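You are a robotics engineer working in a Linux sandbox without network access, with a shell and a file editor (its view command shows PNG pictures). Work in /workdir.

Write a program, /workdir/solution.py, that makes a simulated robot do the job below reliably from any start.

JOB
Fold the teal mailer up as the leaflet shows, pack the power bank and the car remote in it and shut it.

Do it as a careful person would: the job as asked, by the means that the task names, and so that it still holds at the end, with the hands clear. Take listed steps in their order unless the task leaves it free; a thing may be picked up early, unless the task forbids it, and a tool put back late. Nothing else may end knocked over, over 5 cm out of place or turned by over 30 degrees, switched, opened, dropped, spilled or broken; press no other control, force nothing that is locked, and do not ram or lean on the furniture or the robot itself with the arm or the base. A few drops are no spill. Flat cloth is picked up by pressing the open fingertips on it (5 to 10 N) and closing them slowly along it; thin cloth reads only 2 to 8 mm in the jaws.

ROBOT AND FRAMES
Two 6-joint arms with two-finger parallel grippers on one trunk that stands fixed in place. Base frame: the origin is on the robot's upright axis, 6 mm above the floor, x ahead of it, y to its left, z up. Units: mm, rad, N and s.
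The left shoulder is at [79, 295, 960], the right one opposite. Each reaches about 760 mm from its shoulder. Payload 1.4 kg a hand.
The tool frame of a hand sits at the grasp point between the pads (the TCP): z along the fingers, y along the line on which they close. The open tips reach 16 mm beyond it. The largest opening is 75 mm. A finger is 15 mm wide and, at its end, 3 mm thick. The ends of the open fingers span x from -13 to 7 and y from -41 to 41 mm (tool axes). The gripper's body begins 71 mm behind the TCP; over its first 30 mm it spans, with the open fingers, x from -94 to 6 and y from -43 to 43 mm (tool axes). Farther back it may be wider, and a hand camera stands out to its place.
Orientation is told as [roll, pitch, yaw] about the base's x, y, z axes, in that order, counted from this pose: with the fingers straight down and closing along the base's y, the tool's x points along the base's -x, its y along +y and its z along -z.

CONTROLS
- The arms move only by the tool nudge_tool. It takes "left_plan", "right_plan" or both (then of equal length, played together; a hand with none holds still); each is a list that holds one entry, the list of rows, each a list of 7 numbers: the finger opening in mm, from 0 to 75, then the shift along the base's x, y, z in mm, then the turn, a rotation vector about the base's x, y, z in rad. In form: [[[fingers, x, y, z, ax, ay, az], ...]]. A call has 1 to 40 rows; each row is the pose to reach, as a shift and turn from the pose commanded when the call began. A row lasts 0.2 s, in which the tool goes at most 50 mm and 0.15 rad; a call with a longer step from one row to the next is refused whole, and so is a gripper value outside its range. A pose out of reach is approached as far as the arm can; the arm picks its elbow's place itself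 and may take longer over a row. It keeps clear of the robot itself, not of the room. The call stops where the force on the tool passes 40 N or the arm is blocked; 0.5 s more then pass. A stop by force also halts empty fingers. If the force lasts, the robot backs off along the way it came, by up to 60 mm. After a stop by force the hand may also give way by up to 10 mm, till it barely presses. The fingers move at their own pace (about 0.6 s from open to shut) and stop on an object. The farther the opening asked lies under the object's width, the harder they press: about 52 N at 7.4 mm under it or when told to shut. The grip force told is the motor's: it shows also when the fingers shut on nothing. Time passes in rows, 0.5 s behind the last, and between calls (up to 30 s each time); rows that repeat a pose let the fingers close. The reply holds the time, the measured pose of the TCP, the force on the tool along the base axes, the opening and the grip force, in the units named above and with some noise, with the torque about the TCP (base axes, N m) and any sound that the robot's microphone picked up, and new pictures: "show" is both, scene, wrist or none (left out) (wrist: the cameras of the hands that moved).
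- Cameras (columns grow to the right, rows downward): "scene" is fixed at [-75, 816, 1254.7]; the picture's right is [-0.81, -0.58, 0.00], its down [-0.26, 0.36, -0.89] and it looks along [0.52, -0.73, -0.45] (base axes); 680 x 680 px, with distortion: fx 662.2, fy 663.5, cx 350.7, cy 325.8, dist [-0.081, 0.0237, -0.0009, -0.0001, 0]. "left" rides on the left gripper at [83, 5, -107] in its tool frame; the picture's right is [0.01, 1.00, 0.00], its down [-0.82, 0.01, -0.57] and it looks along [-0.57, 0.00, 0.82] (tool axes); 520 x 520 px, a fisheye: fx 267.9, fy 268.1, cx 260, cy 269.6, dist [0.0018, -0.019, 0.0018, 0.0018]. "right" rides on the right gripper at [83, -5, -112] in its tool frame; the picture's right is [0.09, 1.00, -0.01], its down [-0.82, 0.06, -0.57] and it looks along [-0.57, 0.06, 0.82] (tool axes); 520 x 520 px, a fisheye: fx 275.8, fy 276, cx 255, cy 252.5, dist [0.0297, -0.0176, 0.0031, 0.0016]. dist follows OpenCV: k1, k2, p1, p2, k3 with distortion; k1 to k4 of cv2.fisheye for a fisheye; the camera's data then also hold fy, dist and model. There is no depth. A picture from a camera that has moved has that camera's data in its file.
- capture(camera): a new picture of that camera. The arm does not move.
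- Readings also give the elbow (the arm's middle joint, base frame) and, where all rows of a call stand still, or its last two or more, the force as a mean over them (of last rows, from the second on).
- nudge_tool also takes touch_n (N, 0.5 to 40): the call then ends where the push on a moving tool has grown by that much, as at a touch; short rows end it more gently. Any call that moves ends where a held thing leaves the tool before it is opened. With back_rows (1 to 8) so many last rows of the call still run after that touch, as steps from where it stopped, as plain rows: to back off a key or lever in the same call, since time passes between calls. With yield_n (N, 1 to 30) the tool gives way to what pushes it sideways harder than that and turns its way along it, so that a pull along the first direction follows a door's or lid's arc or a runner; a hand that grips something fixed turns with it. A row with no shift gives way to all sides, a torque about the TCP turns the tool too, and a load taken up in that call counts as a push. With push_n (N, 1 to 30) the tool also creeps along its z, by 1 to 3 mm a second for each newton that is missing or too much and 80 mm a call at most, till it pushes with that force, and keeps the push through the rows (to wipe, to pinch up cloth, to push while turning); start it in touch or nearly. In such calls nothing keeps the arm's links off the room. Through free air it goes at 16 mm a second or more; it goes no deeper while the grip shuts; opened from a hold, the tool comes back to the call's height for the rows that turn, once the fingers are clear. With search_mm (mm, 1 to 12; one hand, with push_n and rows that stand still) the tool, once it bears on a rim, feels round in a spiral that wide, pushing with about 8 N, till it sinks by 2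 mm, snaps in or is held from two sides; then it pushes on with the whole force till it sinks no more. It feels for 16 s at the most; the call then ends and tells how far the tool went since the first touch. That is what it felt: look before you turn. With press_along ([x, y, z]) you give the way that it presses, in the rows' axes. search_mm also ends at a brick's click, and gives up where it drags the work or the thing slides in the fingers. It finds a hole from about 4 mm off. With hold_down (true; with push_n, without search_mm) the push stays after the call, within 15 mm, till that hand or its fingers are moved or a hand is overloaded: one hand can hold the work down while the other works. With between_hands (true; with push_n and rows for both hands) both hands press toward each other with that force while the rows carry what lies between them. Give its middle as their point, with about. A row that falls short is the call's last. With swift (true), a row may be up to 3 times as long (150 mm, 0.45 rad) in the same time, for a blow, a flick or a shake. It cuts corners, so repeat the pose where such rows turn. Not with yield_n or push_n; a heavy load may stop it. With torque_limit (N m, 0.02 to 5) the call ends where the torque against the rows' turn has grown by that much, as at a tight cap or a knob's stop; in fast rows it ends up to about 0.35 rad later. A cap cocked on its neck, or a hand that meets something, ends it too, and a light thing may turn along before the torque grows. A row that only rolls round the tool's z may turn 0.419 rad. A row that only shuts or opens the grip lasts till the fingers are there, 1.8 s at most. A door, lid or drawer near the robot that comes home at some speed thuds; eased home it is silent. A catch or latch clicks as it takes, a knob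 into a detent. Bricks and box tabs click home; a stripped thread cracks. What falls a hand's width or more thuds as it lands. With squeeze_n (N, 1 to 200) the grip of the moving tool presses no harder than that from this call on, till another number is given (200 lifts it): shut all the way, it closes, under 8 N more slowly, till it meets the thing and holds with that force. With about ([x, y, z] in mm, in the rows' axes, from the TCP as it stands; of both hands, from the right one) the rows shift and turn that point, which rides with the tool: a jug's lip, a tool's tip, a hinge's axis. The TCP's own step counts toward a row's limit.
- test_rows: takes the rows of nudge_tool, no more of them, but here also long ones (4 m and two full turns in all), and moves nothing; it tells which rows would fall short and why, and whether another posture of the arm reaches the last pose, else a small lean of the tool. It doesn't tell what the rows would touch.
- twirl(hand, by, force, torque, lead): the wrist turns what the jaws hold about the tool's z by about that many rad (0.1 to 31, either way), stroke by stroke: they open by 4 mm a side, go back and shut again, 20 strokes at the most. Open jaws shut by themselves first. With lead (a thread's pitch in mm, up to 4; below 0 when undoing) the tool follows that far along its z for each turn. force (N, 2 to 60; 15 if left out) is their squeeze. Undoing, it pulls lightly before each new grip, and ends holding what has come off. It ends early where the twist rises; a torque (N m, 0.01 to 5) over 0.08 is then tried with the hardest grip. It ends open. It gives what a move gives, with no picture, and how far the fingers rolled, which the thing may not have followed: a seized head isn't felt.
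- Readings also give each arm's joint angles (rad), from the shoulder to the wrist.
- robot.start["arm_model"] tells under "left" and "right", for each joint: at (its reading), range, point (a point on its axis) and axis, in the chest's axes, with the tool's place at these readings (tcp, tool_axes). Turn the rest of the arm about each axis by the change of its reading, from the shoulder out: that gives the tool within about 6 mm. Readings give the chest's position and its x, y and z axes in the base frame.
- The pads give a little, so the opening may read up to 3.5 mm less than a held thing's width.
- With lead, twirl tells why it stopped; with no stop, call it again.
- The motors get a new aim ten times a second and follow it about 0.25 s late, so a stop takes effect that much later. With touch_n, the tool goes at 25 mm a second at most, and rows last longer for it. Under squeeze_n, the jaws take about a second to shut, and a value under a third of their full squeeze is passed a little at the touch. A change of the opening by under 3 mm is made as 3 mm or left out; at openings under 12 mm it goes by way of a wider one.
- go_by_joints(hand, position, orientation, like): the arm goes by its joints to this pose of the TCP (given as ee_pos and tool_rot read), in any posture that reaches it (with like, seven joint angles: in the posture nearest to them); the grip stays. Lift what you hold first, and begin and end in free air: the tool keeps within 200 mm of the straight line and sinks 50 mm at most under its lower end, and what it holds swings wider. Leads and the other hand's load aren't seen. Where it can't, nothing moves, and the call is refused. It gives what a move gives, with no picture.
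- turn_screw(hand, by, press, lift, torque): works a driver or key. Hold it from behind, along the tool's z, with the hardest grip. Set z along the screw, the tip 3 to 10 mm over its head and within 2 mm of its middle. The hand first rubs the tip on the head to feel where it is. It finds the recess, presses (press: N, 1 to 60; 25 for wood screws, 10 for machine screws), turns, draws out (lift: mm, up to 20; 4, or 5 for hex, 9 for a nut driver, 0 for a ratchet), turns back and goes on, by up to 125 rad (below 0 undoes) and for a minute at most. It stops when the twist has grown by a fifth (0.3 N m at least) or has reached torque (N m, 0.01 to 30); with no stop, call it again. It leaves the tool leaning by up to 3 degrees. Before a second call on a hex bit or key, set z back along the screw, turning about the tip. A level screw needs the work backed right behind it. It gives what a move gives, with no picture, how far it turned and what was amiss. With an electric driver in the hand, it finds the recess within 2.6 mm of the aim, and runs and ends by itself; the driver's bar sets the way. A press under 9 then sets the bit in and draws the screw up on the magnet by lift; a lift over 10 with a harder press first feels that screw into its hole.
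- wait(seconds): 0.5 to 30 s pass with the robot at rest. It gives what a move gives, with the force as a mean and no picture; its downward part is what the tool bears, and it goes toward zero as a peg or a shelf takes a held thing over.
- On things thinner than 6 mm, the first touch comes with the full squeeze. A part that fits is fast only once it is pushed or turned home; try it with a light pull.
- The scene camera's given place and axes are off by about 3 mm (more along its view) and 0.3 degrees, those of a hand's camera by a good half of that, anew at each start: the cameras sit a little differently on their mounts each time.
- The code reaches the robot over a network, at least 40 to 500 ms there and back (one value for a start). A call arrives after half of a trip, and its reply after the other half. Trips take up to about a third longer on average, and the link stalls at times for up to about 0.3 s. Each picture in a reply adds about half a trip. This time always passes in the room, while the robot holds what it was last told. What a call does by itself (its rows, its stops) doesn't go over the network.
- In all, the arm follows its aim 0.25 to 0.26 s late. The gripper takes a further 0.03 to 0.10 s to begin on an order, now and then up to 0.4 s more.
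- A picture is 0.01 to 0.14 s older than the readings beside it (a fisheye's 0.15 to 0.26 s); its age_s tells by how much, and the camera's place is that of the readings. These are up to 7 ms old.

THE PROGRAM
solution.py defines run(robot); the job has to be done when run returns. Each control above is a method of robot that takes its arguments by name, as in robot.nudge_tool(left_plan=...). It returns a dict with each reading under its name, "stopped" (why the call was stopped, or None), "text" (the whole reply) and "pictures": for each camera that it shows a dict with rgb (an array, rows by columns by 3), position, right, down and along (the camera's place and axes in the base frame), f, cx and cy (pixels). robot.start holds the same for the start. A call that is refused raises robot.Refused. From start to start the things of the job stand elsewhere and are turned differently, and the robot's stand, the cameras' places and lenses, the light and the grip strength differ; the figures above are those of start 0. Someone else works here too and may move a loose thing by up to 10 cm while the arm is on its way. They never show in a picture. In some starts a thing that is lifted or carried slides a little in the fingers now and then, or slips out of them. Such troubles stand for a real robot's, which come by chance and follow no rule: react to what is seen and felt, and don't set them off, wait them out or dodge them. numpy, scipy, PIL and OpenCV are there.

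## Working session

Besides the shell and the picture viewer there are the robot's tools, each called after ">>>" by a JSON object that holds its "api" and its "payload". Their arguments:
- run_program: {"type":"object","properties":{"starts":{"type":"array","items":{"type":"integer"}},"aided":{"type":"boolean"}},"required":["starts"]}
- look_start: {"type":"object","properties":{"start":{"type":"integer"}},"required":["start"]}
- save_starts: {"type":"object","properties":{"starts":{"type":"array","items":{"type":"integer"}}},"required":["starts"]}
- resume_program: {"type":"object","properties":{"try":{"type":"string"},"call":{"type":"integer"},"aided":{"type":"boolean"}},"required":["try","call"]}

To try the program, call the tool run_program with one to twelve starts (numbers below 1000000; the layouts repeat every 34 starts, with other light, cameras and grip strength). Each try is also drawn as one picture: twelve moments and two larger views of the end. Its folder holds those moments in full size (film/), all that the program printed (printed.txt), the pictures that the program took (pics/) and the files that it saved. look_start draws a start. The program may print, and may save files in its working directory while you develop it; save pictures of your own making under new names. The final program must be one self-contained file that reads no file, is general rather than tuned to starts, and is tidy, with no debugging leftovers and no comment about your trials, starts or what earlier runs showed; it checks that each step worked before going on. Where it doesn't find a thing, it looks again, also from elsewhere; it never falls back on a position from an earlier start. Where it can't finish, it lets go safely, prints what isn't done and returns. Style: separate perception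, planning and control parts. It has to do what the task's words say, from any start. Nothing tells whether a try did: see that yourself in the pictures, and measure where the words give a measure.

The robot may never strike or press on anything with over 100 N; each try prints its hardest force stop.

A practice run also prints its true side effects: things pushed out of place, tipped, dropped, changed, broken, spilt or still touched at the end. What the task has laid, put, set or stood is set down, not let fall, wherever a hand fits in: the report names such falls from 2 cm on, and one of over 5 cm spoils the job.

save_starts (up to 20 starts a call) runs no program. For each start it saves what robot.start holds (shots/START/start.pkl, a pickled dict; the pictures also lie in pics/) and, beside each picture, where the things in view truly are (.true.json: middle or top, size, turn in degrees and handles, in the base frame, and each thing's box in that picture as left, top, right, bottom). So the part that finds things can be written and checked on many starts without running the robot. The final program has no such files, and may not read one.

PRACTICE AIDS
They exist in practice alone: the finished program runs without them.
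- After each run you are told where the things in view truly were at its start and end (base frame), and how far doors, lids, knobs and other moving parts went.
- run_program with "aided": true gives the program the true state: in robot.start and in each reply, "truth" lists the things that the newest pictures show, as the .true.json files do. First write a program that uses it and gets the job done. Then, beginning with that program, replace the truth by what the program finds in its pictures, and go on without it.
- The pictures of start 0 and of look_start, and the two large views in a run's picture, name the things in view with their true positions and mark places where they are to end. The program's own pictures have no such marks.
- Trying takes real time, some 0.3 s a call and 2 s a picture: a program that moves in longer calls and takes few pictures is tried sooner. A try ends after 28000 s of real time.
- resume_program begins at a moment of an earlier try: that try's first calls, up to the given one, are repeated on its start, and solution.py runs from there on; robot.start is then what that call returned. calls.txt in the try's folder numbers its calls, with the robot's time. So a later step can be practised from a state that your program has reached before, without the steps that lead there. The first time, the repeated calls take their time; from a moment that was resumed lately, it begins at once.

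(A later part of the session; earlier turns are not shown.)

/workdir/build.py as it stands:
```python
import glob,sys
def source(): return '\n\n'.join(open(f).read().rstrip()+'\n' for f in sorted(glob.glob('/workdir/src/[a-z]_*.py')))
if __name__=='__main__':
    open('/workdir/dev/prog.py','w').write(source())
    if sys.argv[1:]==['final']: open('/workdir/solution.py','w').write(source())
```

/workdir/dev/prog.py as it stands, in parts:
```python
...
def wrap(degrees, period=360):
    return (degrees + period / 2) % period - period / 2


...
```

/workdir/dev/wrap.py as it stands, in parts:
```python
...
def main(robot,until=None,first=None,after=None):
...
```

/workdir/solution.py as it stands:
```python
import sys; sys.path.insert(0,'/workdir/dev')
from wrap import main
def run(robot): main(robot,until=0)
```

View /tmp/a.png

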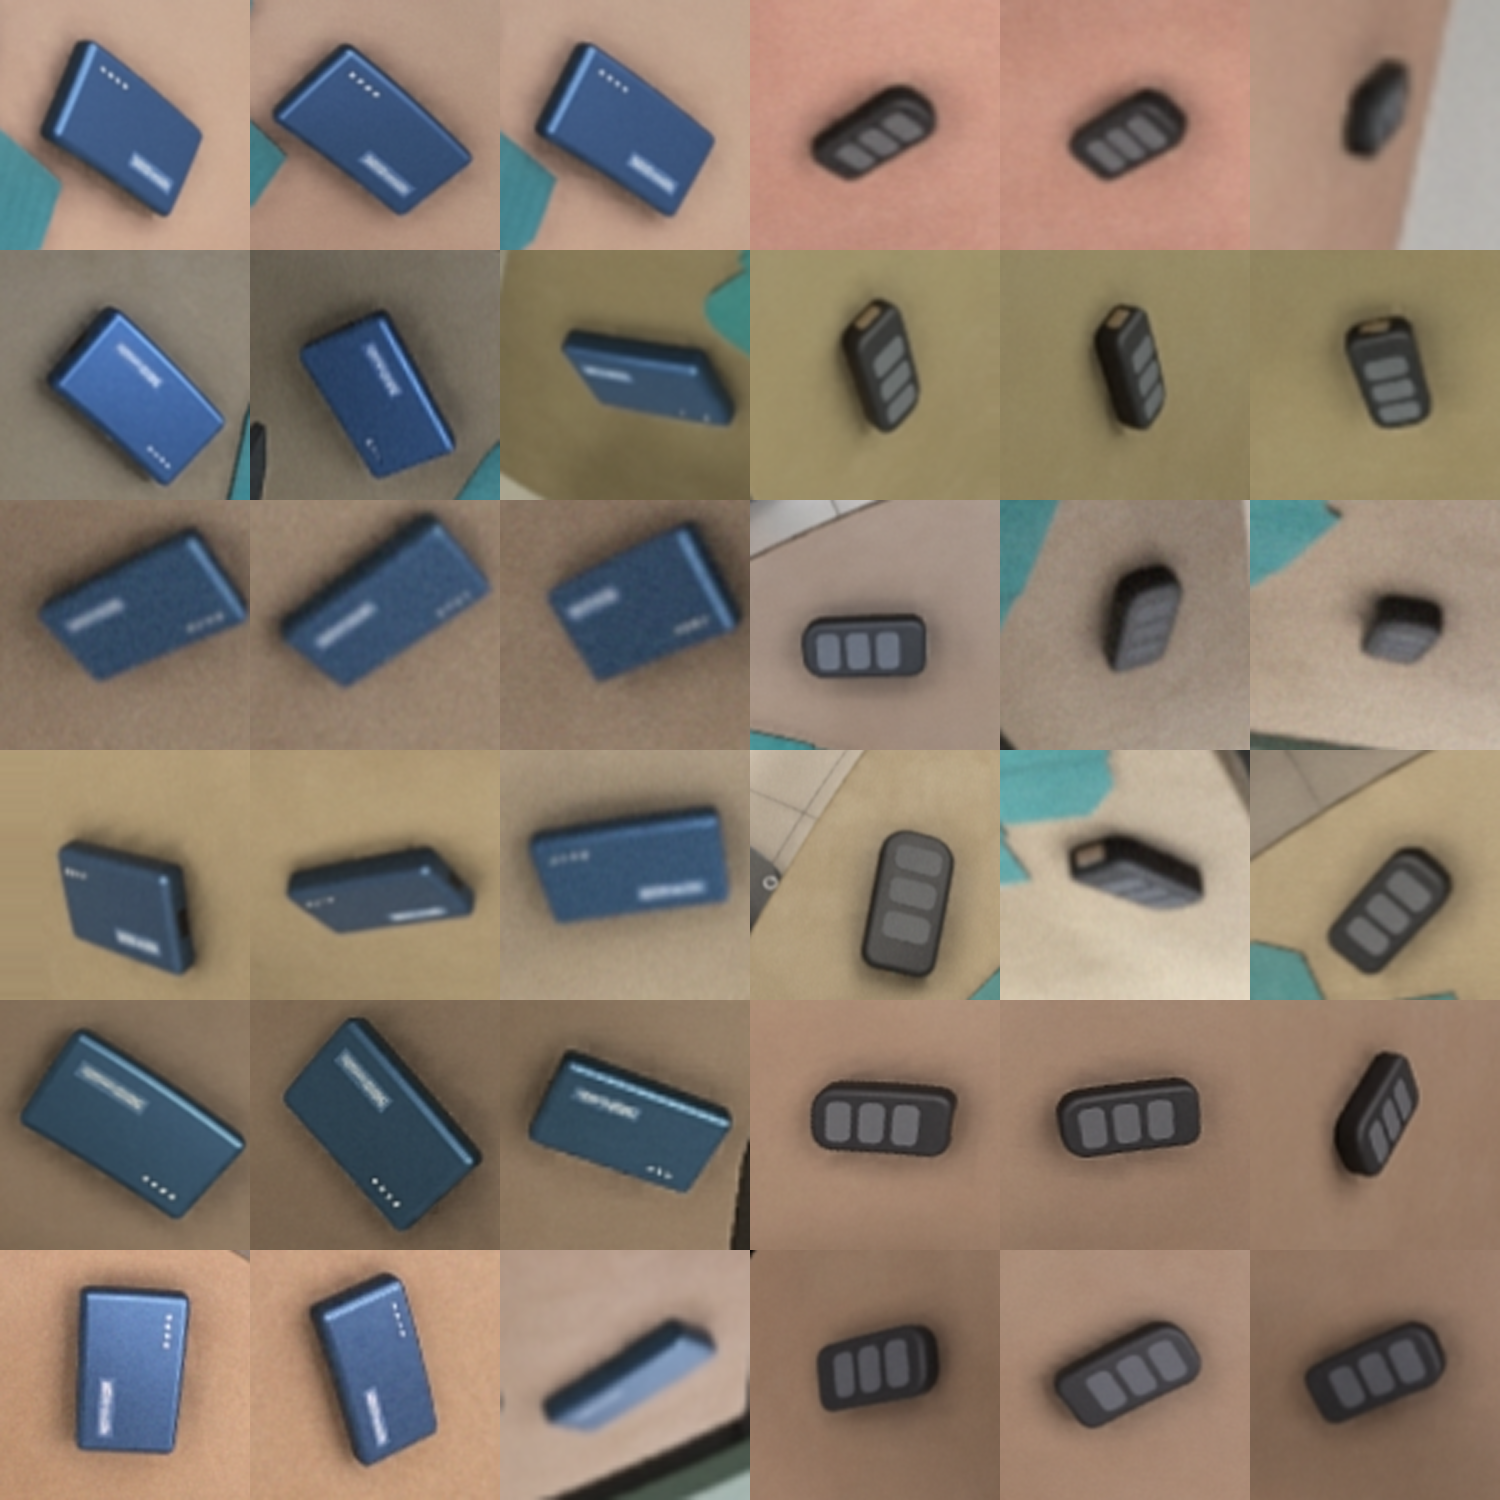

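```bash
cd /workdir
for r in 028 034 036 049 050; do echo "== $r"; cut -c1-150 runs/${r}_start27/log.txt | sed 's/  */ /g; s/\[ /[/g; s/ \]/]/g; s/ 734 / /; s/ t0|/|/' ; done
```

```text
== 028
3 drag l e[4 -12 -1] F[1 3 13] o0/41 r e[2 5 -1] F[2 0 3] o0/41 |430 -36 y-67|
4 up l e[-1 1 -1] F[-1 0 -1] o0/41 r e[1 0 -1] F[0 2 -1] o0/41 |429 -36 y-67|
6 drag l e[-3 -6 -1] F[4 2 7] o0/41 r e[5 11 1] F[1 2 -1] o0/42 |394 -43 y-37|
7 up l e[0 0 -2] F[1 0 -2] o0/42 r e[1 0 -1] F[-1 -2 -1] o0/42 |392 -43 y-37|
9 drag l e[3 2 0] F[3 4 10] o0/42 r e[-20 -7 -1] F[-8 -6 18] o0/42 |404 -43 y-21|
10 up l e[0 1 -1] F[1 -1 0] o0/41 r e[-1 -1 -1] F[-1 -1 0] o0/41 |406 -43 y-19|
12 drag l e[1 1 0] F[5 3 9] o0/42 r e[-17 -2 -1] F[-7 1 16] o0/41 |407 -45 y-15|
13 up l e[0 2 0] F[1 0 -2] o0/42 r e[-2 -1 1] F[-2 -1 -1] o0/42 |407 -45 y-15|
15 drag l e[3 3 0] F[5 3 8] o0/42 r e[-16 -2 -1] F[-9 -1 17] o0/42 |407 -47 y-13|
16 up l e[-1 2 0] F[2 -1 -1] o0/41 r e[-1 1 -1] F[0 2 -1] o0/42 |407 -47 y-13|
18 drag l e[5 2 0] F[4 3 9] o0/42 r e[-9 -3 -1] F[-7 1 15] o0/41 |406 -51 y-10|
19 up l e[1 1 -1] F[0 0 -2] o0/41 r e[-1 1 -1] F[2 -1 -2] o0/41 |406 -51 y-10|
21 drag l e[3 4 0] F[7 3 8] o0/41 r e[-12 -3 -1] F[-8 -2 17] o0/42 |406 -51 y-10|
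22 up l e[-1 1 -2] F[1 -1 -1] o0/42 r e[-1 1 -1] F[0 0 -1] o0/41 |406 -51 y-10|
24 drag l e[5 3 0] F[6 2 10] o0/41 r e[-12 -5 -1] F[-10 -3 19] o0/41 |406 -51 y-10|
25 up l e[0 0 -2] F[2 -1 -2] o0/42 r e[0 2 0] F[1 0 -2] o0/41 |406 -51 y-10|
26 home l e[-3 -2 1] F[-2 -1 0] o0/41 r e[1 0 1] F[2 0 0] o0/42 |406 -51 y-10|
== 034
 sight right [-0.2 -0.2 0.1] [-0.1 -0.1 -0.1]
29 press r e[0 -3 -2] F[1 3 21] o75/0 |406 -51 y-10|
30 close r e[-1 -4 -2] F[-1 -3 21] o68/11 |406 -52 y-10|
31 squeeze r e[-1 -4 -2] F[-2 -4 18] o68/11 |406 -52 y-10|
32 roll r e[-1 2 -6] F[-2 -5 18] o58/0 |406 -51 y-10| fw=20
34 up r e[-1 0 0] F[3 2 0] o75/0 |406 -50 y-10| fw=15
 sight right [-1.2 0.6 -0.9] [0.1 -0.3 -0.1]
37 hold l e[-4 7 -5] F[0 2 22] o0/41 |406 -50 y-10|
38 under r e[-1 -1 -1] F[2 -1 -1] o0/40 |406 -50 y-10|
39 arc20 r e[-1 -1 -3] F[1 0 -3] o0/40 |406 -50 y-10| fw=23
40 arc40 r e[-1 -5 -6] F[2 0 -4] o0/40 |406 -50 y-10| fw=34
41 arc60 r e[-1 -9 -8] F[-1 -7 -1] o0/40 |406 -50 y-10| fw=46
42 arc80 r e[-2 -10 -11] F[1 -5 -3] o0/39 |406 -50 y-10| fw=59
43 arc100 r e[-2 -10 -8] F[-2 -5 -1] o0/39 |406 -50 y-10| fw=83
44 arc120 r e[-2 -7 -4] F[-1 -5 3] o0/40 |406 -50 y-10| fw=111
45 arc140 r e[-2 -6 -2] F[0 -4 4] o0/40 |406 -50 y-10| fw=135
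46 arc155 r e[-3 -8 3] F[1 -11 12] o0/39 |406 -50 y-10| fw=144 lfe=-19 rfe=-19
47 arc168 r e[-4 -6 5] F[2 -10 15] o0/39 |406 -50 y-10| fw=157 lfe=-64 rfe=-64
49 off r e[0 1 -2] F[2 0 -2] o0/40 |406 -50 y-10| fw=84 lfe=-33 rfe=-33
 sight left [-0.1 -0.7 2.] [-0.1 0.2 -0.2]
53 press l e[-2 1 -1] F[0 -3 25] o69/0 |406 -51 y-10|
54 close l e[-2 3 -1] F[-1 1 25] o62/11 |406 -50 y-10|
55 squeeze l e[-2 2 -2] F[-1 1 24] o62/10 |406 -50 y-10|
56 roll l e[-1 -2 -3] F[-1 4 20] o54/5 |406 -50 y-10| tf=42
58 up l e[-1 0 0] F[3 0 -1] o75/0 |404 -55 y-9| tf=16
== 036
60 hold r e[-4 -3 -4] F[1 1 12] o0/40 |404 -55 y-10| fw=84 tf=16 lfe=-33 rfe=-33
61 under l e[-1 0 -2] F[4 2 -1] o0/42 |404 -55 y-10|
62 long l e[-1 -1 2] F[-4 4 2] o0/41 |402 -65 y-7| tf=18 l=8 bw=128
63 arc138 l e[0 -3 3] F[-3 0 2] o0/42 |402 -65 y-7| l=4 bw=133
64 arc140 l e[1 -5 4] F[1 0 2] o0/42 |402 -65 y-7| l=1
65 arc150 l e[0 -2 6] F[-2 4 7] o0/42 |402 -65 y-7| bw=138 rbe=-3 lbe=-3
66 arc160 l e[-1 -1 8] F[-1 7 16] o0/42 |402 -65 y-7| bw=143 rbe=-11 lbe=-11
67 arc165 l e[-1 -1 9] F[1 6 20] o0/41 |402 -65 y-7| bw=146 rbe=-20 lbe=-20
68 off l e[-1 0 -1] F[0 0 0] o0/42 |402 -65 y-7| bw=82 rbe=-7 lbe=-7
== 049
68 arc17 l e[-1 4 7] F[2 9 22] o0/41 |402 -65 y-7| bw=150 rbe=-32 fw=84 rfe=-33 lbe=-32 tf=18
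69 arc20 l e[-1 -4 7] F[0 8 23] o0/41 |402 -75 y-4| bw=152 rbe=-41 fw=81 lbe=-41
70 arc23 l e[-1 -5 6] F[-1 9 23] o0/42 |402 -75 y-4| bw=156 l=-6 rbe=-54 fw=79 lbe=-54
71 off l e[-2 1 -1] F[-1 0 0] o0/41 |402 -75 y-4| bw=91 l=-0 rbe=-27 lbe=-27
77 grip l e[1 2 1] F[-1 2 0] o2/54 |402 -74 y-4| bw=89 fw=84 lfe=-33
78 turn l e[0 -3 0] F[-1 0 11] o2/54 |410 5 y-89| bw=86
80 b160 r e[-1 4 4] F[1 -1 2] o0/40 |410 5 y-89| bw=77 rbe=165
82 before r e[-1 -3 3] F[1 -1 3] o0/39 |411 6 y-89| rbe=83
83 f160 r e[-1 -3 1] F[1 -1 1] o0/40 |411 6 y-89| rfe=162
84 out r e[0 0 0] F[-1 -2 2] o0/40 |412 6 y-89| rbe=77 rfe=82
86 off l e[-1 -1 0] F[0 -2 -1] o30/0 |412 6 y-89|
90 grip r e[-1 2 0] F[0 -1 1] o2/55 |414 6 y-89| lbe=-26
92 b160 l e[1 3 3] F[-1 -2 1] o0/41 |416 5 y-89| bw=74 lbe=154
94 before l e[-1 1 2] F[-2 -3 3] o0/42 |416 4 y-89| lbe=78
95 f160 l e[2 -2 1] F[0 -1 2] o0/41 |415 5 y-89| lfe=162
96 out l e[-1 -2 0] F[0 -1 -2] o0/41 |415 5 y-89| bw=69 lbe=66 lfe=83
97 behind l e[2 -1 -2] F[1 4 -2] o0/41 |415 5 y-89|
98 upright l e[0 1 -1] F[-1 5 -2] o0/41 |415 5 y-89| bw=93 llw=5
99 off l e[-1 0 1] F[0 0 -1] o0/41 |414 5 y-89| llw=1
100 tilt r e[1 2 -1] F[-1 -1 0] o2/54 l e[-2 0 0] F[-1 -1 1] o0/41 |413 6 745 y-88 t6| bw=91 row=5 fw=88
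102 down r e[4 -1 -1] F[4 1 7] o2/55 l e[-3 0 -2] F[-2 2 -2] o0/41 |411 1 y-89| bw=88 row=1 fw=89 low=11 lwt=6 liw=6
103 up l e[1 1 2] F[-2 0 -1] o0/41 |411 2 y-89| bw=78 lbe=88 low=83 lfe=89
== 050
104 more l e[0 5 3] F[-6 -1 4] o0/42 |411 2 y-89| bw=78 rbe=77 fw=89 rfe=82 lbe=91 tf=18 low=91 lfe=91 lwt=15 liw=8
105 rest l e[-1 2 -1] F[1 -4 2] o0/41 |411 2 y-89| lfe=85 lwt=2 liw=1
106 behind l e[0 -1 -1] F[-1 0 -1] o0/42 |411 2 y-89| lbe=78 low=43
107 upright l e[-1 1 -2] F[0 -2 0] o0/41 |411 2 y-89| bw=93 lbe=88 llw=4 low=40
108 off l e[-1 1 0] F[1 -2 1] o0/42 |411 2 y-89| bw=91 lbe=86 llw=1
110 up l e[2 -1 1] F[-1 1 -2] o0/42 |411 2 y-89| lbe=89 low=89 lfe=89
111 (86, 76) l e[4 1 3] F[-4 -2 2] o10/0 |411 2 y-89| lwt=14 liw=9
112 (78, 70) l e[5 0 5] F[-3 0 6] o20/0 |412 2 y-89| lwt=38 liw=11
113 (73, 64) l e[4 -1 2] F[0 0 6] o27/2 |412 2 y-89| lwt=66
114 (72, 59) l e[-1 -4 -3] F[-1 0 11] o27/2 |412 2 y-89| low=86 lwt=94 liw=15
115 (72, 56) l e[-3 -5 -4] F[1 0 9] o27/3 |412 2 y-89| lwt=90 liw=38
116 (66, 50) l e[-3 -6 -6] F[2 0 4] o31/1 |411 3 y-89| low=88 lwt=98 liw=41
117 (64, 38) l e[-2 -4 -3] F[1 0 3] o31/1 |411 3 y-89| liw=48
118 (68, 30) l e[1 -3 -2] F[-1 -2 0] o24/2 |411 3 y-89| liw=58
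119 (74, 26) l e[5 -1 1] F[-2 -3 6] o21/17 |412 2 y-90| low=90 lwt=93 liw=67
120 (79, 22) l e[6 0 4] F[-4 -6 16] o18/32 |413 2 y-90| lbe=94 lfe=94 lwt=85 liw=79
 > 121 heard: click, click
121 (81, 18) l e[1 -2 -4] F[-2 -4 6] o9/45 |413 2 y-90| lbe=90 lfe=90 lwt=82 liw=98
122 (81, 12) l e[-2 -10 -4] F[-1 -4 20] o9/29 |412 3 y-89|
123 open l e[0 0 -2] F[-1 1 -1] o34/0 |412 3 y-89| liw=96
```

```bash
cd /workdir && ls && ls src dev && wc -l src/*.py dev/*.py && cat build.py && cat src/a_geometry.py src/b_shapes.py
```

```text
build.py
dev
geo.py
pics
runs
shots
show.sh
solution.py
src
start0
summ.py
dev:
__pycache__
cal.pkl
cal0.py
cam.py
ctl.py
dbg.py
draw.py
exp.py
exp52.py
exp60.py
flat.py
lib.py
mock.py
mont.py
prog.py
see.py
steps.py
t1.py
t2.py
t3.py
t4.py
t5.py
t6.py
t7.py
t8.py
t9.py
truecal.py
wrap.py

src:
a_geometry.py
b_shapes.py
c_control.py
d_perception.py
e_eyes.py
f_planning.py
g_job.py
   115 src/a_geometry.py
   115 src/b_shapes.py
   187 src/c_control.py
   213 src/d_perception.py
    40 src/e_eyes.py
    48 src/f_planning.py
    33 src/g_job.py
    13 dev/cal0.py
    31 dev/cam.py
   262 dev/ctl.py
    60 dev/dbg.py
    10 dev/draw.py
    41 dev/exp.py
    22 dev/exp52.py
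    27 dev/exp60.py
    48 dev/flat.py
    99 dev/lib.py
    43 dev/mock.py
    12 dev/mont.py
   763 dev/prog.py
   248 dev/see.py
   197 dev/steps.py
    31 dev/t1.py
    42 dev/t2.py
    24 dev/t3.py
    26 dev/t4.py
    21 dev/t5.py
    14 dev/t6.py
    19 dev/t7.py
    12 dev/t8.py
    13 dev/t9.py
    18 dev/truecal.py
    74 dev/wrap.py
  2921 total
import glob,sys
def source(): return '\n\n'.join(open(f).read().rstrip()+'\n' for f in sorted(glob.glob('/workdir/src/[a-z]_*.py')))
if __name__=='__main__':
    open('/workdir/dev/prog.py','w').write(source())
    if sys.argv[1:]==['final']: open('/workdir/solution.py','w').write(source())
"""Fold the teal mailer, pack the power bank and the car remote in it, and shut it.

Lengths are in mm, forces in N, and angles in degrees unless they belong to a joint or a rotation vector.
"""
import re
from collections import namedtuple

import cv2
import numpy as np
from scipy import ndimage

LEFT, RIGHT = 'left', 'right'
HANDS = (LEFT, RIGHT)
OUTWARD = {LEFT: 1, RIGHT: -1}
UP = np.array([0.0, 0.0, 1.0])
DOWN = -UP


class Trouble(Exception):
    """A step could not be done."""


class NotSeen(Trouble):
    """The pictures do not show what was looked for."""


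class Halted(Trouble):
    """A move could not be planned or did not run to its end."""


# ================================================================ geometry

def rotation(vector):
    return cv2.Rodrigues(np.asarray(vector, float))[0]


def rotvec(matrix):
    axis = np.array([matrix[2, 1] - matrix[1, 2], matrix[0, 2] - matrix[2, 0], matrix[1, 0] - matrix[0, 1]]) / 2
    sine, cosine = np.linalg.norm(axis), (np.trace(matrix) - 1) / 2
    if cosine < -0.99:
        return cv2.Rodrigues(np.ascontiguousarray(matrix))[0].ravel()
    return axis * (np.arctan2(sine, cosine) / sine if sine > 1e-9 else 1.0)


def rx(degrees):
    return rotation([np.radians(degrees), 0, 0])


def ry(degrees):
    return rotation([0, np.radians(degrees), 0])


def rz(degrees):
    return rotation([0, 0, np.radians(degrees)])


def sin(degrees):
    return np.sin(np.radians(degrees))


def cos(degrees):
    return np.cos(np.radians(degrees))


def wrap(degrees, period=360):
    return (degrees + period / 2) % period - period / 2


def bearing(vector):
    return np.degrees(np.arctan2(vector[1], vector[0]))


def pose(turn=np.eye(3), place=(0, 0, 0)):
    matrix = np.eye(4)
    matrix[:3, :3], matrix[:3, 3] = turn, place
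    return matrix


def inverse(matrix):
    return pose(matrix[:3, :3].T, -matrix[:3, :3].T @ matrix[:3, 3])


def apply(matrix, points):
    return np.asarray(points, float) @ matrix[:3, :3].T + matrix[:3, 3]


def difference(to, start):
    """Shift and rotation vector, in the common axes, that lead from one pose to another."""
    return np.concatenate([to[:3, 3] - start[:3, 3], rotvec(to[:3, :3] @ start[:3, :3].T)])


def displaced(start, step):
    return pose(rotation(step[3:6]) @ start[:3, :3], start[:3, 3] + step[:3])


def shifted(start, shift):
    return pose(start[:3, :3], start[:3, 3] + shift)


def leaning(azimuth, lean=0, spin=0):
    """Tool axes of a hand that leans toward an azimuth; without spin its camera is on that side."""
    return rz(azimuth) @ ry(lean) @ rz(spin) @ np.diag([1.0, -1.0, -1.0])


def tip(y=0.0, x=1.7):
    """A point on the end of the fingers, in the tool frame."""
    return np.array([x, y, 16.0])


def corners(xs, ys, zs):
    return np.array([(x, y, z) for x in xs for y in ys for z in zs], float)


# A tool pose to reach, with the finger opening and the wrench that the tool is to exert there.
Way = namedtuple('Way', 'pose opening force', defaults=(None, None))
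# ================================================================ shapes
# The mailer's frame has its origin in the middle of the floor panel, x to the box's right and y toward the lid.

CARD = 3.0
WALL = 58.0
FRONT, BACK, SIDE = -52.5, 52.5, 88.3
EAR, WING, LID, TUCK, TUCK_END = 85.0, 77.5, 110.5, 212.3, 264.0

Panel = namedtuple('Panel', 'parent point axis outline')
Mailer = namedtuple('Mailer', 'place angles')


def blank_panels():
    """Each panel's parent, crease and outline in the flat blank."""
    def whole(half):
        return half + [(-x, y) for x, y in half[::-1]]

    found = {
        'floor': (None, (0, 0), (1, 0), whole([(SIDE, FRONT), (SIDE, BACK)])),
        'front': ('floor', (0, FRONT), (-1, 0),
                  whole([(3, -101), (7, -103.5), (9.2, -106.6), (10, -LID), (EAR, -LID), (EAR, FRONT)])),
        'back': ('floor', (0, BACK), (1, 0), whole([(EAR, BACK), (EAR, LID)])),
        'lid': ('back', (0, LID), (1, 0), whole([(WING, LID), (WING, TUCK)])),
        'tuck': ('lid', (0, TUCK), (1, 0),
                 whole([(72.8, TUCK), (72.8, 243), (71, 251), (67, 257.5), (61, 262), (53, TUCK_END)])),
    }
    ear = [(EAR, 55.5), (131, 55.5), (133.5, 58), (133.5, 92.2), (109, 106.8), (EAR, 108.5)]
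    for name, s in ((LEFT, -1), (RIGHT, 1)):
        for part, parent, crease, outline in (
                ('front ear', 'front', EAR, [(x, -y) for x, y in ear[::-1]]),
                ('back ear', 'back', EAR, ear),
                ('outer', 'floor', SIDE, [(SIDE, -54), (146.3, -54), (146.3, 54), (SIDE, 54)]),
                ('top', name + ' outer', 146.3, [(146.3, -50), (153.2, -50), (153.2, 50), (146.3, 50)]),
                ('inner', name + ' top', 153.2, [(153.2, -49.7), (209.2, -46.7), (209.2, 46.7), (153.2, 49.7)]),
                ('wing', 'lid', WING, [(WING, 112.5), (92, 117.2), (106, 127.6), (117.3, 141.6), (126.2, 156.3),
                                       (126.2, 188.6), (WING, 205.9)])):
            found[name + ' ' + part] = (parent, (s * crease, 0), (0, -s), [(s * x, y) for x, y in outline][::s])
    return {name: Panel(parent, np.r_[point, 0.0], np.r_[axis, 0.0], np.c_[outline, np.zeros(len(outline))])
            for name, (parent, point, axis, outline) in found.items()}


PANELS = blank_panels()
FLAT = dict.fromkeys(PANELS, 0.0)


def unfold(mailer):
    """For each panel, the transform from the flat blank to where the panel is."""
    placed = {None: mailer.place}
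    for name, panel in PANELS.items():
        turn = rotation(panel.axis * np.radians(mailer.angles[name]))
        placed[name] = placed[panel.parent] @ pose(turn, panel.point - turn @ panel.point)
    return np.array([placed[name] for name in PANELS])


def carried(placed, owners, points):
    """Points of the flat blank, each taken along by the panel that it belongs to."""
    return np.einsum('nij,nj->ni', placed[owners, :3, :3], points) + placed[owners, :3, 3]


def hangs_on(name, crease):
    return name is not None and (name == crease or hangs_on(PANELS[name].parent, crease))


class Blank:
    """The flat blank as a raster of panel numbers, and as points on its faces and along its panels' rims."""

    CELL, HALF = 0.5, 600

    def __init__(self):
        self.raster = np.full((2 * self.HALF, 2 * self.HALF), -1, np.int16)
        rims = []
        for number, panel in enumerate(PANELS.values()):
            cv2.fillPoly(self.raster, [self.cells(panel.outline)], number)
            for start, end in zip(panel.outline, np.roll(panel.outline, -1, axis=0)):
                length = np.linalg.norm(end - start)
                along = (end - start) / length
                if length > 7:
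                    rims += [(number, start + along * distance, along)
                             for distance in np.linspace(2.5, length - 2.5, int(length / 5) + 1)]
        self.rim_owners, self.rim, self.along = map(np.array, zip(*rims))
        self.outward = np.cross(self.along, UP)
        self.creased = self.panel_at(self.rim + 0.8 * self.outward) >= 0
        grid = corners(np.arange(-210, 211, 4), np.arange(-110, 265, 4), [0])
        self.face = grid[self.panel_at(grid) >= 0]
        self.face_owners = self.panel_at(self.face)

    def cells(self, points):
        return np.clip(np.round(points[..., :2] / self.CELL) + self.HALF, 0, 2 * self.HALF - 1).astype(np.int32)

    def panel_at(self, points):
        cells = self.cells(points)
        return self.raster[cells[..., 1], cells[..., 0]]

    def first_hit(self, placed, points):
        """Where the rays from the origin through the points first meet a panel, as a share of the way to them."""
        turns = placed[:, :3, :3]
        eyes, rays = -placed[:, None, :3, 3] @ turns, points @ turns
        share = -eyes[..., 2] / (rays[..., 2] + 1e-12)
        met = self.panel_at(eyes + rays * share[..., None]) == np.arange(len(placed))[:, None]
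        return np.where(met & (share > 0), share, np.inf).min(axis=0)


BLANK = Blank()


def gripper_parts(opening):
    """Corner points of the convex parts of a gripper, in its tool frame."""
    finger = np.array([(7, 0, 16), (-4, 0, 16), (7, 3, 16), (-4, 3, 16), (7, 0, -53), (7, 21, -53), (7, 20, -41),
                       (-55, 0, -31), (-55, 14, -31), (-55, 21, -53)]) + [0, opening / 2, 0]
    return [finger, finger * [1, -1, 1], corners((-98, 8), (-62, 62), (-42, -100))]


def wrist_parts():
    """Corner points of the wrist and of the camera on its boom, in the tool frame."""
    return [corners((-115, 27), (-70, 70), (-125, -270)), corners((-85, 105), (-25, 25), (-85, -135))]
```

```bash
cd /workdir && cat src/c_control.py src/e_eyes.py src/f_planning.py src/g_job.py
```

```text
# ================================================================ control

class Arm:
    """Kinematics of one arm, with the errors that separate its true pose from the one it reads."""

    JOINTS = [0, 1, 3, 4, 5, 6]
    STIFFNESS = np.array([400, 400, 400, 14, 14, 10]) * 1e3

    def __init__(self, model, chest):
        self.zero = np.array(model['at'])[self.JOINTS]
        self.limits = np.array(model['range'])[self.JOINTS]
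        self.points = np.array(model['point'])[self.JOINTS] + chest
        axes = np.array(model['axis'])[self.JOINTS]
        self.axes = axes / np.linalg.norm(axes, axis=1, keepdims=True)
        u, _, v = np.linalg.svd(np.array(model['tool_axes']).T)
        self.tool = pose(u @ v, np.array(model['tcp']) + chest)
        self.errors = np.zeros(17)

    @staticmethod
    def deviation(joints, errors):
        """True minus read joint angles: six offsets, the sag of four joints under their load, and the wrist's play."""
        upper, fore, hand = np.cumsum(joints[1:4])
        levers = np.sin([upper, fore - 0.24, hand]) * [1, 0.8, 0.3 * np.sin(joints[4])]
        sag = errors[6:9] * np.cumsum(levers[::-1])[::-1] * [0.5, 1, 3] + [0, 0, errors[9] * np.tanh(levers[2] / 0.04)]
        return errors[:6] + [0, *sag, errors[10] * np.cos(hand) * np.cos(joints[4]), 0]

    def mounting(self, errors):
        """The transform from the arm's nominal place to its true one."""
        shoulder = pose(place=self.points[0])
        return displaced(shoulder, errors[11:17]) @ inverse(shoulder)

    def forward(self, joints):
        """The tool's pose, and each joint's point and axis."""
        link, points, axes = np.eye(4), [], []
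        for point, axis, angle in zip(self.points, self.axes, joints - self.zero):
            points.append(apply(link, point))
            axes.append(link[:3, :3] @ axis)
            turn = rotation(axis * angle)
            link = link @ pose(turn, point - turn @ point)
        return link @ self.tool, np.array(points), np.array(axes)

    def linearised(self, joints):
        """The tool's pose and its Jacobian."""
        tool, points, axes = self.forward(joints)
        return tool, np.vstack([np.cross(axes, tool[:3, 3] - points).T, axes.T])

    def solve(self, goal, joints):
        """Joint angles for a pose, or None."""
        weight = np.array([1, 1, 1, 200, 200, 200.0])
        for _ in range(30):
            tool, jacobian = self.linearised(joints)
            error, jacobian = difference(goal, tool) * weight, jacobian * weight[:, None]
            if np.linalg.norm(error) < 0.03:
                return joints
            step = np.linalg.solve(jacobian.T @ jacobian + 10 * np.eye(6), jacobian.T @ error)
            joints = np.clip(joints + step * min(1, 0.4 / np.abs(step).max()), *(self.limits + [-0.15, 0.15]).T)
        return None

    def true_pose(self, joints, errors):
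        return self.mounting(errors) @ self.forward(joints + self.deviation(joints, errors))[0]

    def posture(self, way, joints, margin):
        """The joint angles to order so that the tool truly stands as the way says and exerts its force, or None."""
        true = self.solve(inverse(self.mounting(self.errors)) @ way.pose, joints)
        if true is None:
            return None
        joints = true - self.deviation(true - self.deviation(true, self.errors), self.errors)
        if way.force is not None:
            joints = joints + self.linearised(true)[1].T @ way.force / self.STIFFNESS
        within = (joints > self.limits[:, 0] + margin) & (joints < self.limits[:, 1] - margin)
        return joints if within.all() else None

    def command(self, way, joints):
        """The pose to order and its joint angles; at the edge of the arm's reach the hand leans about its tip."""
        pivot = pose(place=apply(way.pose, tip()))
        across = rz(bearing(pivot[:3, 3] - self.points[0])) @ [0, -1, 0]
        for lean in (0, 2, -2, 4, -4, 7, -7, 10, -10, 14, -14, 19, -19, 25, -25):
            leant = pivot @ pose(rotation(across * np.radians(lean))) @ inverse(pivot) @ way.pose
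            found = self.posture(way._replace(pose=leant), joints, 0.02)
            if found is not None:
                return self.forward(found)[0], found
        raise Halted('%s is out of reach' % way.pose[:3, 3].round())


class Rig:
    """Moves the hands along ways given as true poses in the base frame."""

    MOST_ROWS = 40

    def __init__(self, robot):
        self.robot, self.reply = robot, robot.start
        chest = np.array([0, 0, round(robot.start['chest position'][2])])
        self.arms = {hand: Arm(robot.start['arm_model'][hand], chest) for hand in HANDS}
        self.ordered = {hand: self.read_pose(hand) for hand in HANDS}
        self.jaws = {hand: min(75.0, self.opening(hand)) for hand in HANDS}
        self.clicks = 0

    def read_pose(self, hand):
        roll, pitch, yaw = np.degrees(self.reply[hand + '_tool_rot'])
        return pose(rz(yaw) @ ry(pitch) @ rx(roll) @ leaning(180), self.reply[hand + '_ee_pos'])

    def joints(self, hand):
        """The joint angles, refined by the tool's pose, which reads more steadily."""
        rough = np.array(self.reply[hand + '_joint angles'])[Arm.JOINTS]
        exact = self.arms[hand].solve(self.read_pose(hand), rough)
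        return rough if exact is None else exact

    def true_pose(self, hand):
        return self.arms[hand].true_pose(self.joints(hand), self.arms[hand].errors)

    def opening(self, hand):
        return max(0.0, self.reply[hand + '_opening'])

    def picture(self, hand):
        self.reply = {**self.reply, **self.robot.capture(camera=hand)}
        return self.reply['pictures'][hand]

    def reaches(self, hand, ways, margin=0.06):
        joints = np.array([0, 0.8, 1.3, 0.8, 1.57, 0])
        for way in ways:
            joints = self.arms[hand].posture(way, joints, margin)
            if joints is None:
                return False
        return True

    def rows(self, plans, speed, turn):
        """Poses and openings, row by row; the hands pass their n-th ways together."""
        rows = {hand: [(self.ordered[hand], self.jaws[hand])] for hand in plans}
        joints = {hand: self.joints(hand) for hand in plans}
        for index in range(max(map(len, plans.values()))):
            legs, count = {}, 1
            for hand, ways in plans.items():
                way, (start, opening) = ways[min(index, len(ways) - 1)], rows[hand][-1]
                goal, joints[hand] = self.arms[hand].command(way, joints[hand])
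                step = difference(goal, start)
                legs[hand] = start, step, opening, 0 if way.opening is None else way.opening - opening
                count = max(count, np.linalg.norm(step[:3]) / speed, np.linalg.norm(step[3:]) / turn)
            for part in np.linspace(0, 1, int(np.ceil(count)) + 1)[1:]:
                for hand, (start, step, opening, wider) in legs.items():
                    rows[hand].append((displaced(start, step * part), np.clip(opening + wider * part, 0, 75)))
        return {hand: rows[hand][1:] for hand in plans}

    def send(self, rows, options):
        """One call of the robot; gives what cut it short, or None."""
        orders = {hand + '_plan': [[[float(opening), *difference(goal, self.ordered[hand]).tolist()]
                                    for goal, opening in some]] for hand, some in rows.items()}
        try:
            self.reply = self.robot.nudge_tool(**orders, **options)
        except self.robot.Refused as refusal:
            raise Halted(str(refusal)) from None
        self.clicks += len(re.findall(r'\bclick\b', self.reply['text']))
        for hand, some in rows.items():
            self.ordered[hand], self.jaws[hand] = some[-1]
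        trouble = self.reply['stopped'] or next(
            (key + ' ' + str(told) for key, told in self.reply.items() if 'out of reach' in key), None)
        if trouble:
            self.ordered = {hand: self.read_pose(hand) for hand in HANDS}
        return trouble

    def run(self, plans, speed=30, turn=0.12, dwell=0, carrying=False, **options):
        """Follow a list of ways for each hand, at `speed` mm and `turn` rad a row, then stand for `dwell` rows.

        Card that slides off the fingers ends a call like a lost load; unless something is carried, the move goes on.
        """
        rows = {hand: some + some[-1:] * dwell for hand, some in self.rows(plans, speed, turn).items()}
        stops = 0
        while any(rows.values()):
            still = {hand: [(self.ordered[hand], self.jaws[hand])] * max(map(len, rows.values())) for hand in HANDS}
            trouble = self.send({hand: some[:self.MOST_ROWS] for hand, some in rows.items()}, options)
            options = {}
            if not trouble:
                rows = {hand: some[self.MOST_ROWS:] for hand, some in rows.items()}
                continue
            stops += 1
            slid = re.search(r'row (\d+).*left the tool', trouble)
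            if not slid or carrying or stops > 6:
                raise Halted(trouble)
            rows = {hand: self.rejoined(hand, some[int(slid[1]) - 1:] or some[-1:])
                    for hand, some in {**still, **rows}.items()}

    def rejoined(self, hand, rows):
        """The rows, led in from where the hand was stopped."""
        step = difference(rows[0][0], self.ordered[hand])
        return [(displaced(self.ordered[hand], step * part), rows[0][1]) for part in (1 / 3, 2 / 3)] + rows

    def move(self, hand, *ways, **options):
        self.run({hand: ways}, **options)
class Eyes:
    """Takes pictures with the hands' cameras and keeps what they have shown of the mailer."""

    FREE, ON_TABLE = (30, 30, 30, 0.1, 0.1, 0.1), (15, 15, 1, 0.004, 0.004, 0.1)
    WIDE, CLOSE = (24, 24, 16, 12, 8, 5, 3, 3, 2), (8, 6, 4, 3, 3, 2)
    USUAL_TABLE = 740.0

    def __init__(self, rig):
        self.rig = rig
        self.calibration = Calibration(rig.arms, self.USUAL_TABLE)
        self.mailer = None

    def view(self, hand):
        rig = self.rig
        picture = rig.picture(hand)
        view = View(picture, hand, rig.joints(hand), rig.read_pose(hand))
        view.camera = self.calibration.camera(view)
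        parts = [apply(rig.true_pose(each), part) for each in HANDS
                 for part in gripper_parts(rig.opening(each)) + (wrist_parts() if each != hand else [])]
        for each in HANDS:
            _, shoulder, elbow, wrist = rig.arms[each].forward(rig.joints(each))[1][:4]
            parts += [(corners(*[(-45, 45)] * 3) + np.array(link)[:, None]).reshape(-1, 3)
                      for link in ((shoulder, elbow), (elbow, wrist)) if each != hand]
        view.hide(parts)
        return view

    def sight_blank(self, hand):
        """Look for the flat blank and, where it is in view, improve the calibration by it."""
        view, calibration = self.view(hand), self.calibration
        known = sum(other.hand == hand for other, *_ in calibration.sightings) >= 4
        for anew in (False, True)[self.mailer is None:]:
            place = search_place([view], FLAT, calibration.height, range(0, 360, 4)) if anew else calibration.place()
            mailer, covariance, found, due = fit_mailer([view], Mailer(place, FLAT), self.FREE, {}, self.WIDE)
            if found > max(80, 0.7 * due):
                moved = self.mailer is None or np.linalg.norm(
                    difference(mailer.place, calibration.place())[[0, 1, 5]] * [1, 1, 200]) > (12 if known else 35)
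                calibration.add(view, mailer.place, covariance, moved or self.touched)
                self.mailer, self.touched = Mailer(calibration.place(), FLAT), False
                break
        return view
# ================================================================ planning

class Frame:
    """Axes to plan in. With side -1 they are mirrored in x, and the hands change places."""

    def __init__(self, place, side=1):
        self.place, self.side = place, side
        self.left, self.right = HANDS[::side]
        self.axes = place[:3, :3] @ np.diag([side, 1, 1])

    def way(self, point, turn, on=tip(), opening=None, force=None):
        """The way that puts the tool's point `on` at `point`, where it exerts `force`."""
        tcp = self.axes @ (np.asarray(point, float) - turn @ on) + self.place[:3, 3]
        if force is not None:
            force = self.axes @ np.asarray(force, float)
            force = np.r_[force, np.cross(self.axes @ turn @ on, force)]
        return Way(pose(self.axes @ turn @ np.diag([1, self.side, 1]), tcp), opening, force)

    def locate(self, tool, on=tip()):
        return self.axes.T @ (apply(tool, on * [1, self.side, 1]) - self.place[:3, 3])


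def rest_way(hand, height, opening=75):
    return Way(pose(leaning(180), [300, OUTWARD[hand] * 390, height + 200]), opening)


def survey_ways(hand, height):
    """Where a hand looks at its half of the table from."""
    s = OUTWARD[hand]
    return [Way(pose(leaning(180 + s * turn, lean), [x, s * y, height + z]), 75)
            for x, y, z, turn, lean in ((290, 500, 220, 35, 5), (450, 450, 230, 20, 28), (260, 310, 220, 0, 0),
                                        (440, 240, 240, -10, 25), (370, 90, 220, -30, 8))]


def calibration_ways(rig, hand, blank):
    """Poses of widely differing lean and spin from which a hand sees the flat blank."""
    middle = apply(blank, [0, 40, 0])
    azimuth = bearing(rig.arms[hand].points[0] - middle)
    ways = []
    for aside, lean, spin, height, back in (
            (0, 10, 0, 70, 0), (0, 10, 80, 80, 0), (0, 45, 85, 70, 40), (0, 68, 88, 110, 60), (70, 40, 0, 110, 0),
            (75, 40, -75, 80, 40), (0, -15, 0, 90, 100), (0, 30, 0, 130, 130), (0, 62, 0, 130, 90), (-75, 40, 75, 80, 40),
            (-70, 40, 0, 110, 0), (0, 68, -88, 110, 60), (0, 45, -85, 70, 40), (0, 10, -80, 80, 0), (0, 0, 0, 170, 110)):
        turn = leaning(azimuth + aside, lean, spin)
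        point = middle + UP * height + turn[:, 0] * [1, 1, 0] * (110 if aside and not spin else 0)
        nearer = (Frame(np.eye(4)).way(point + rz(azimuth) @ [far, 0, 0], turn) for far in range(back, back + 200, 20))
        ways += [way for way in [next((way for way in nearer if rig.reaches(hand, [way], 0.12)), None)] if way]
    return ways
# ================================================================ the job

class Job:
    def __init__(self, robot):
        self.rig = Rig(robot)
        self.eyes = Eyes(self.rig)

    @property
    def height(self):
        return self.eyes.calibration.height

    def look_from(self, hand, *ways):
        self.rig.move(hand, *ways, speed=40, turn=0.14, dwell=4)

    def survey(self):
        rig, eyes, views = self.rig, self.eyes, []
        rig.run({hand: [rest_way(hand, self.height)] for hand in HANDS})
        for hand in HANDS:
            for way in survey_ways(hand, self.height):
                self.look_from(hand, way)
                views.append(eyes.sight_blank(hand))
            if eyes.mailer is None:
                raise NotSeen('the flat mailer is not to be seen')
            for way in calibration_ways(rig, hand, eyes.mailer.place):
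                self.look_from(hand, way)
                views.append(eyes.sight_blank(hand))
            rig.move(hand, rest_way(hand, self.height))
        for view in views:
            view.camera = eyes.calibration.camera(view)
        self.views = views

    def steps(self):
        return [('look', self.survey)]
```

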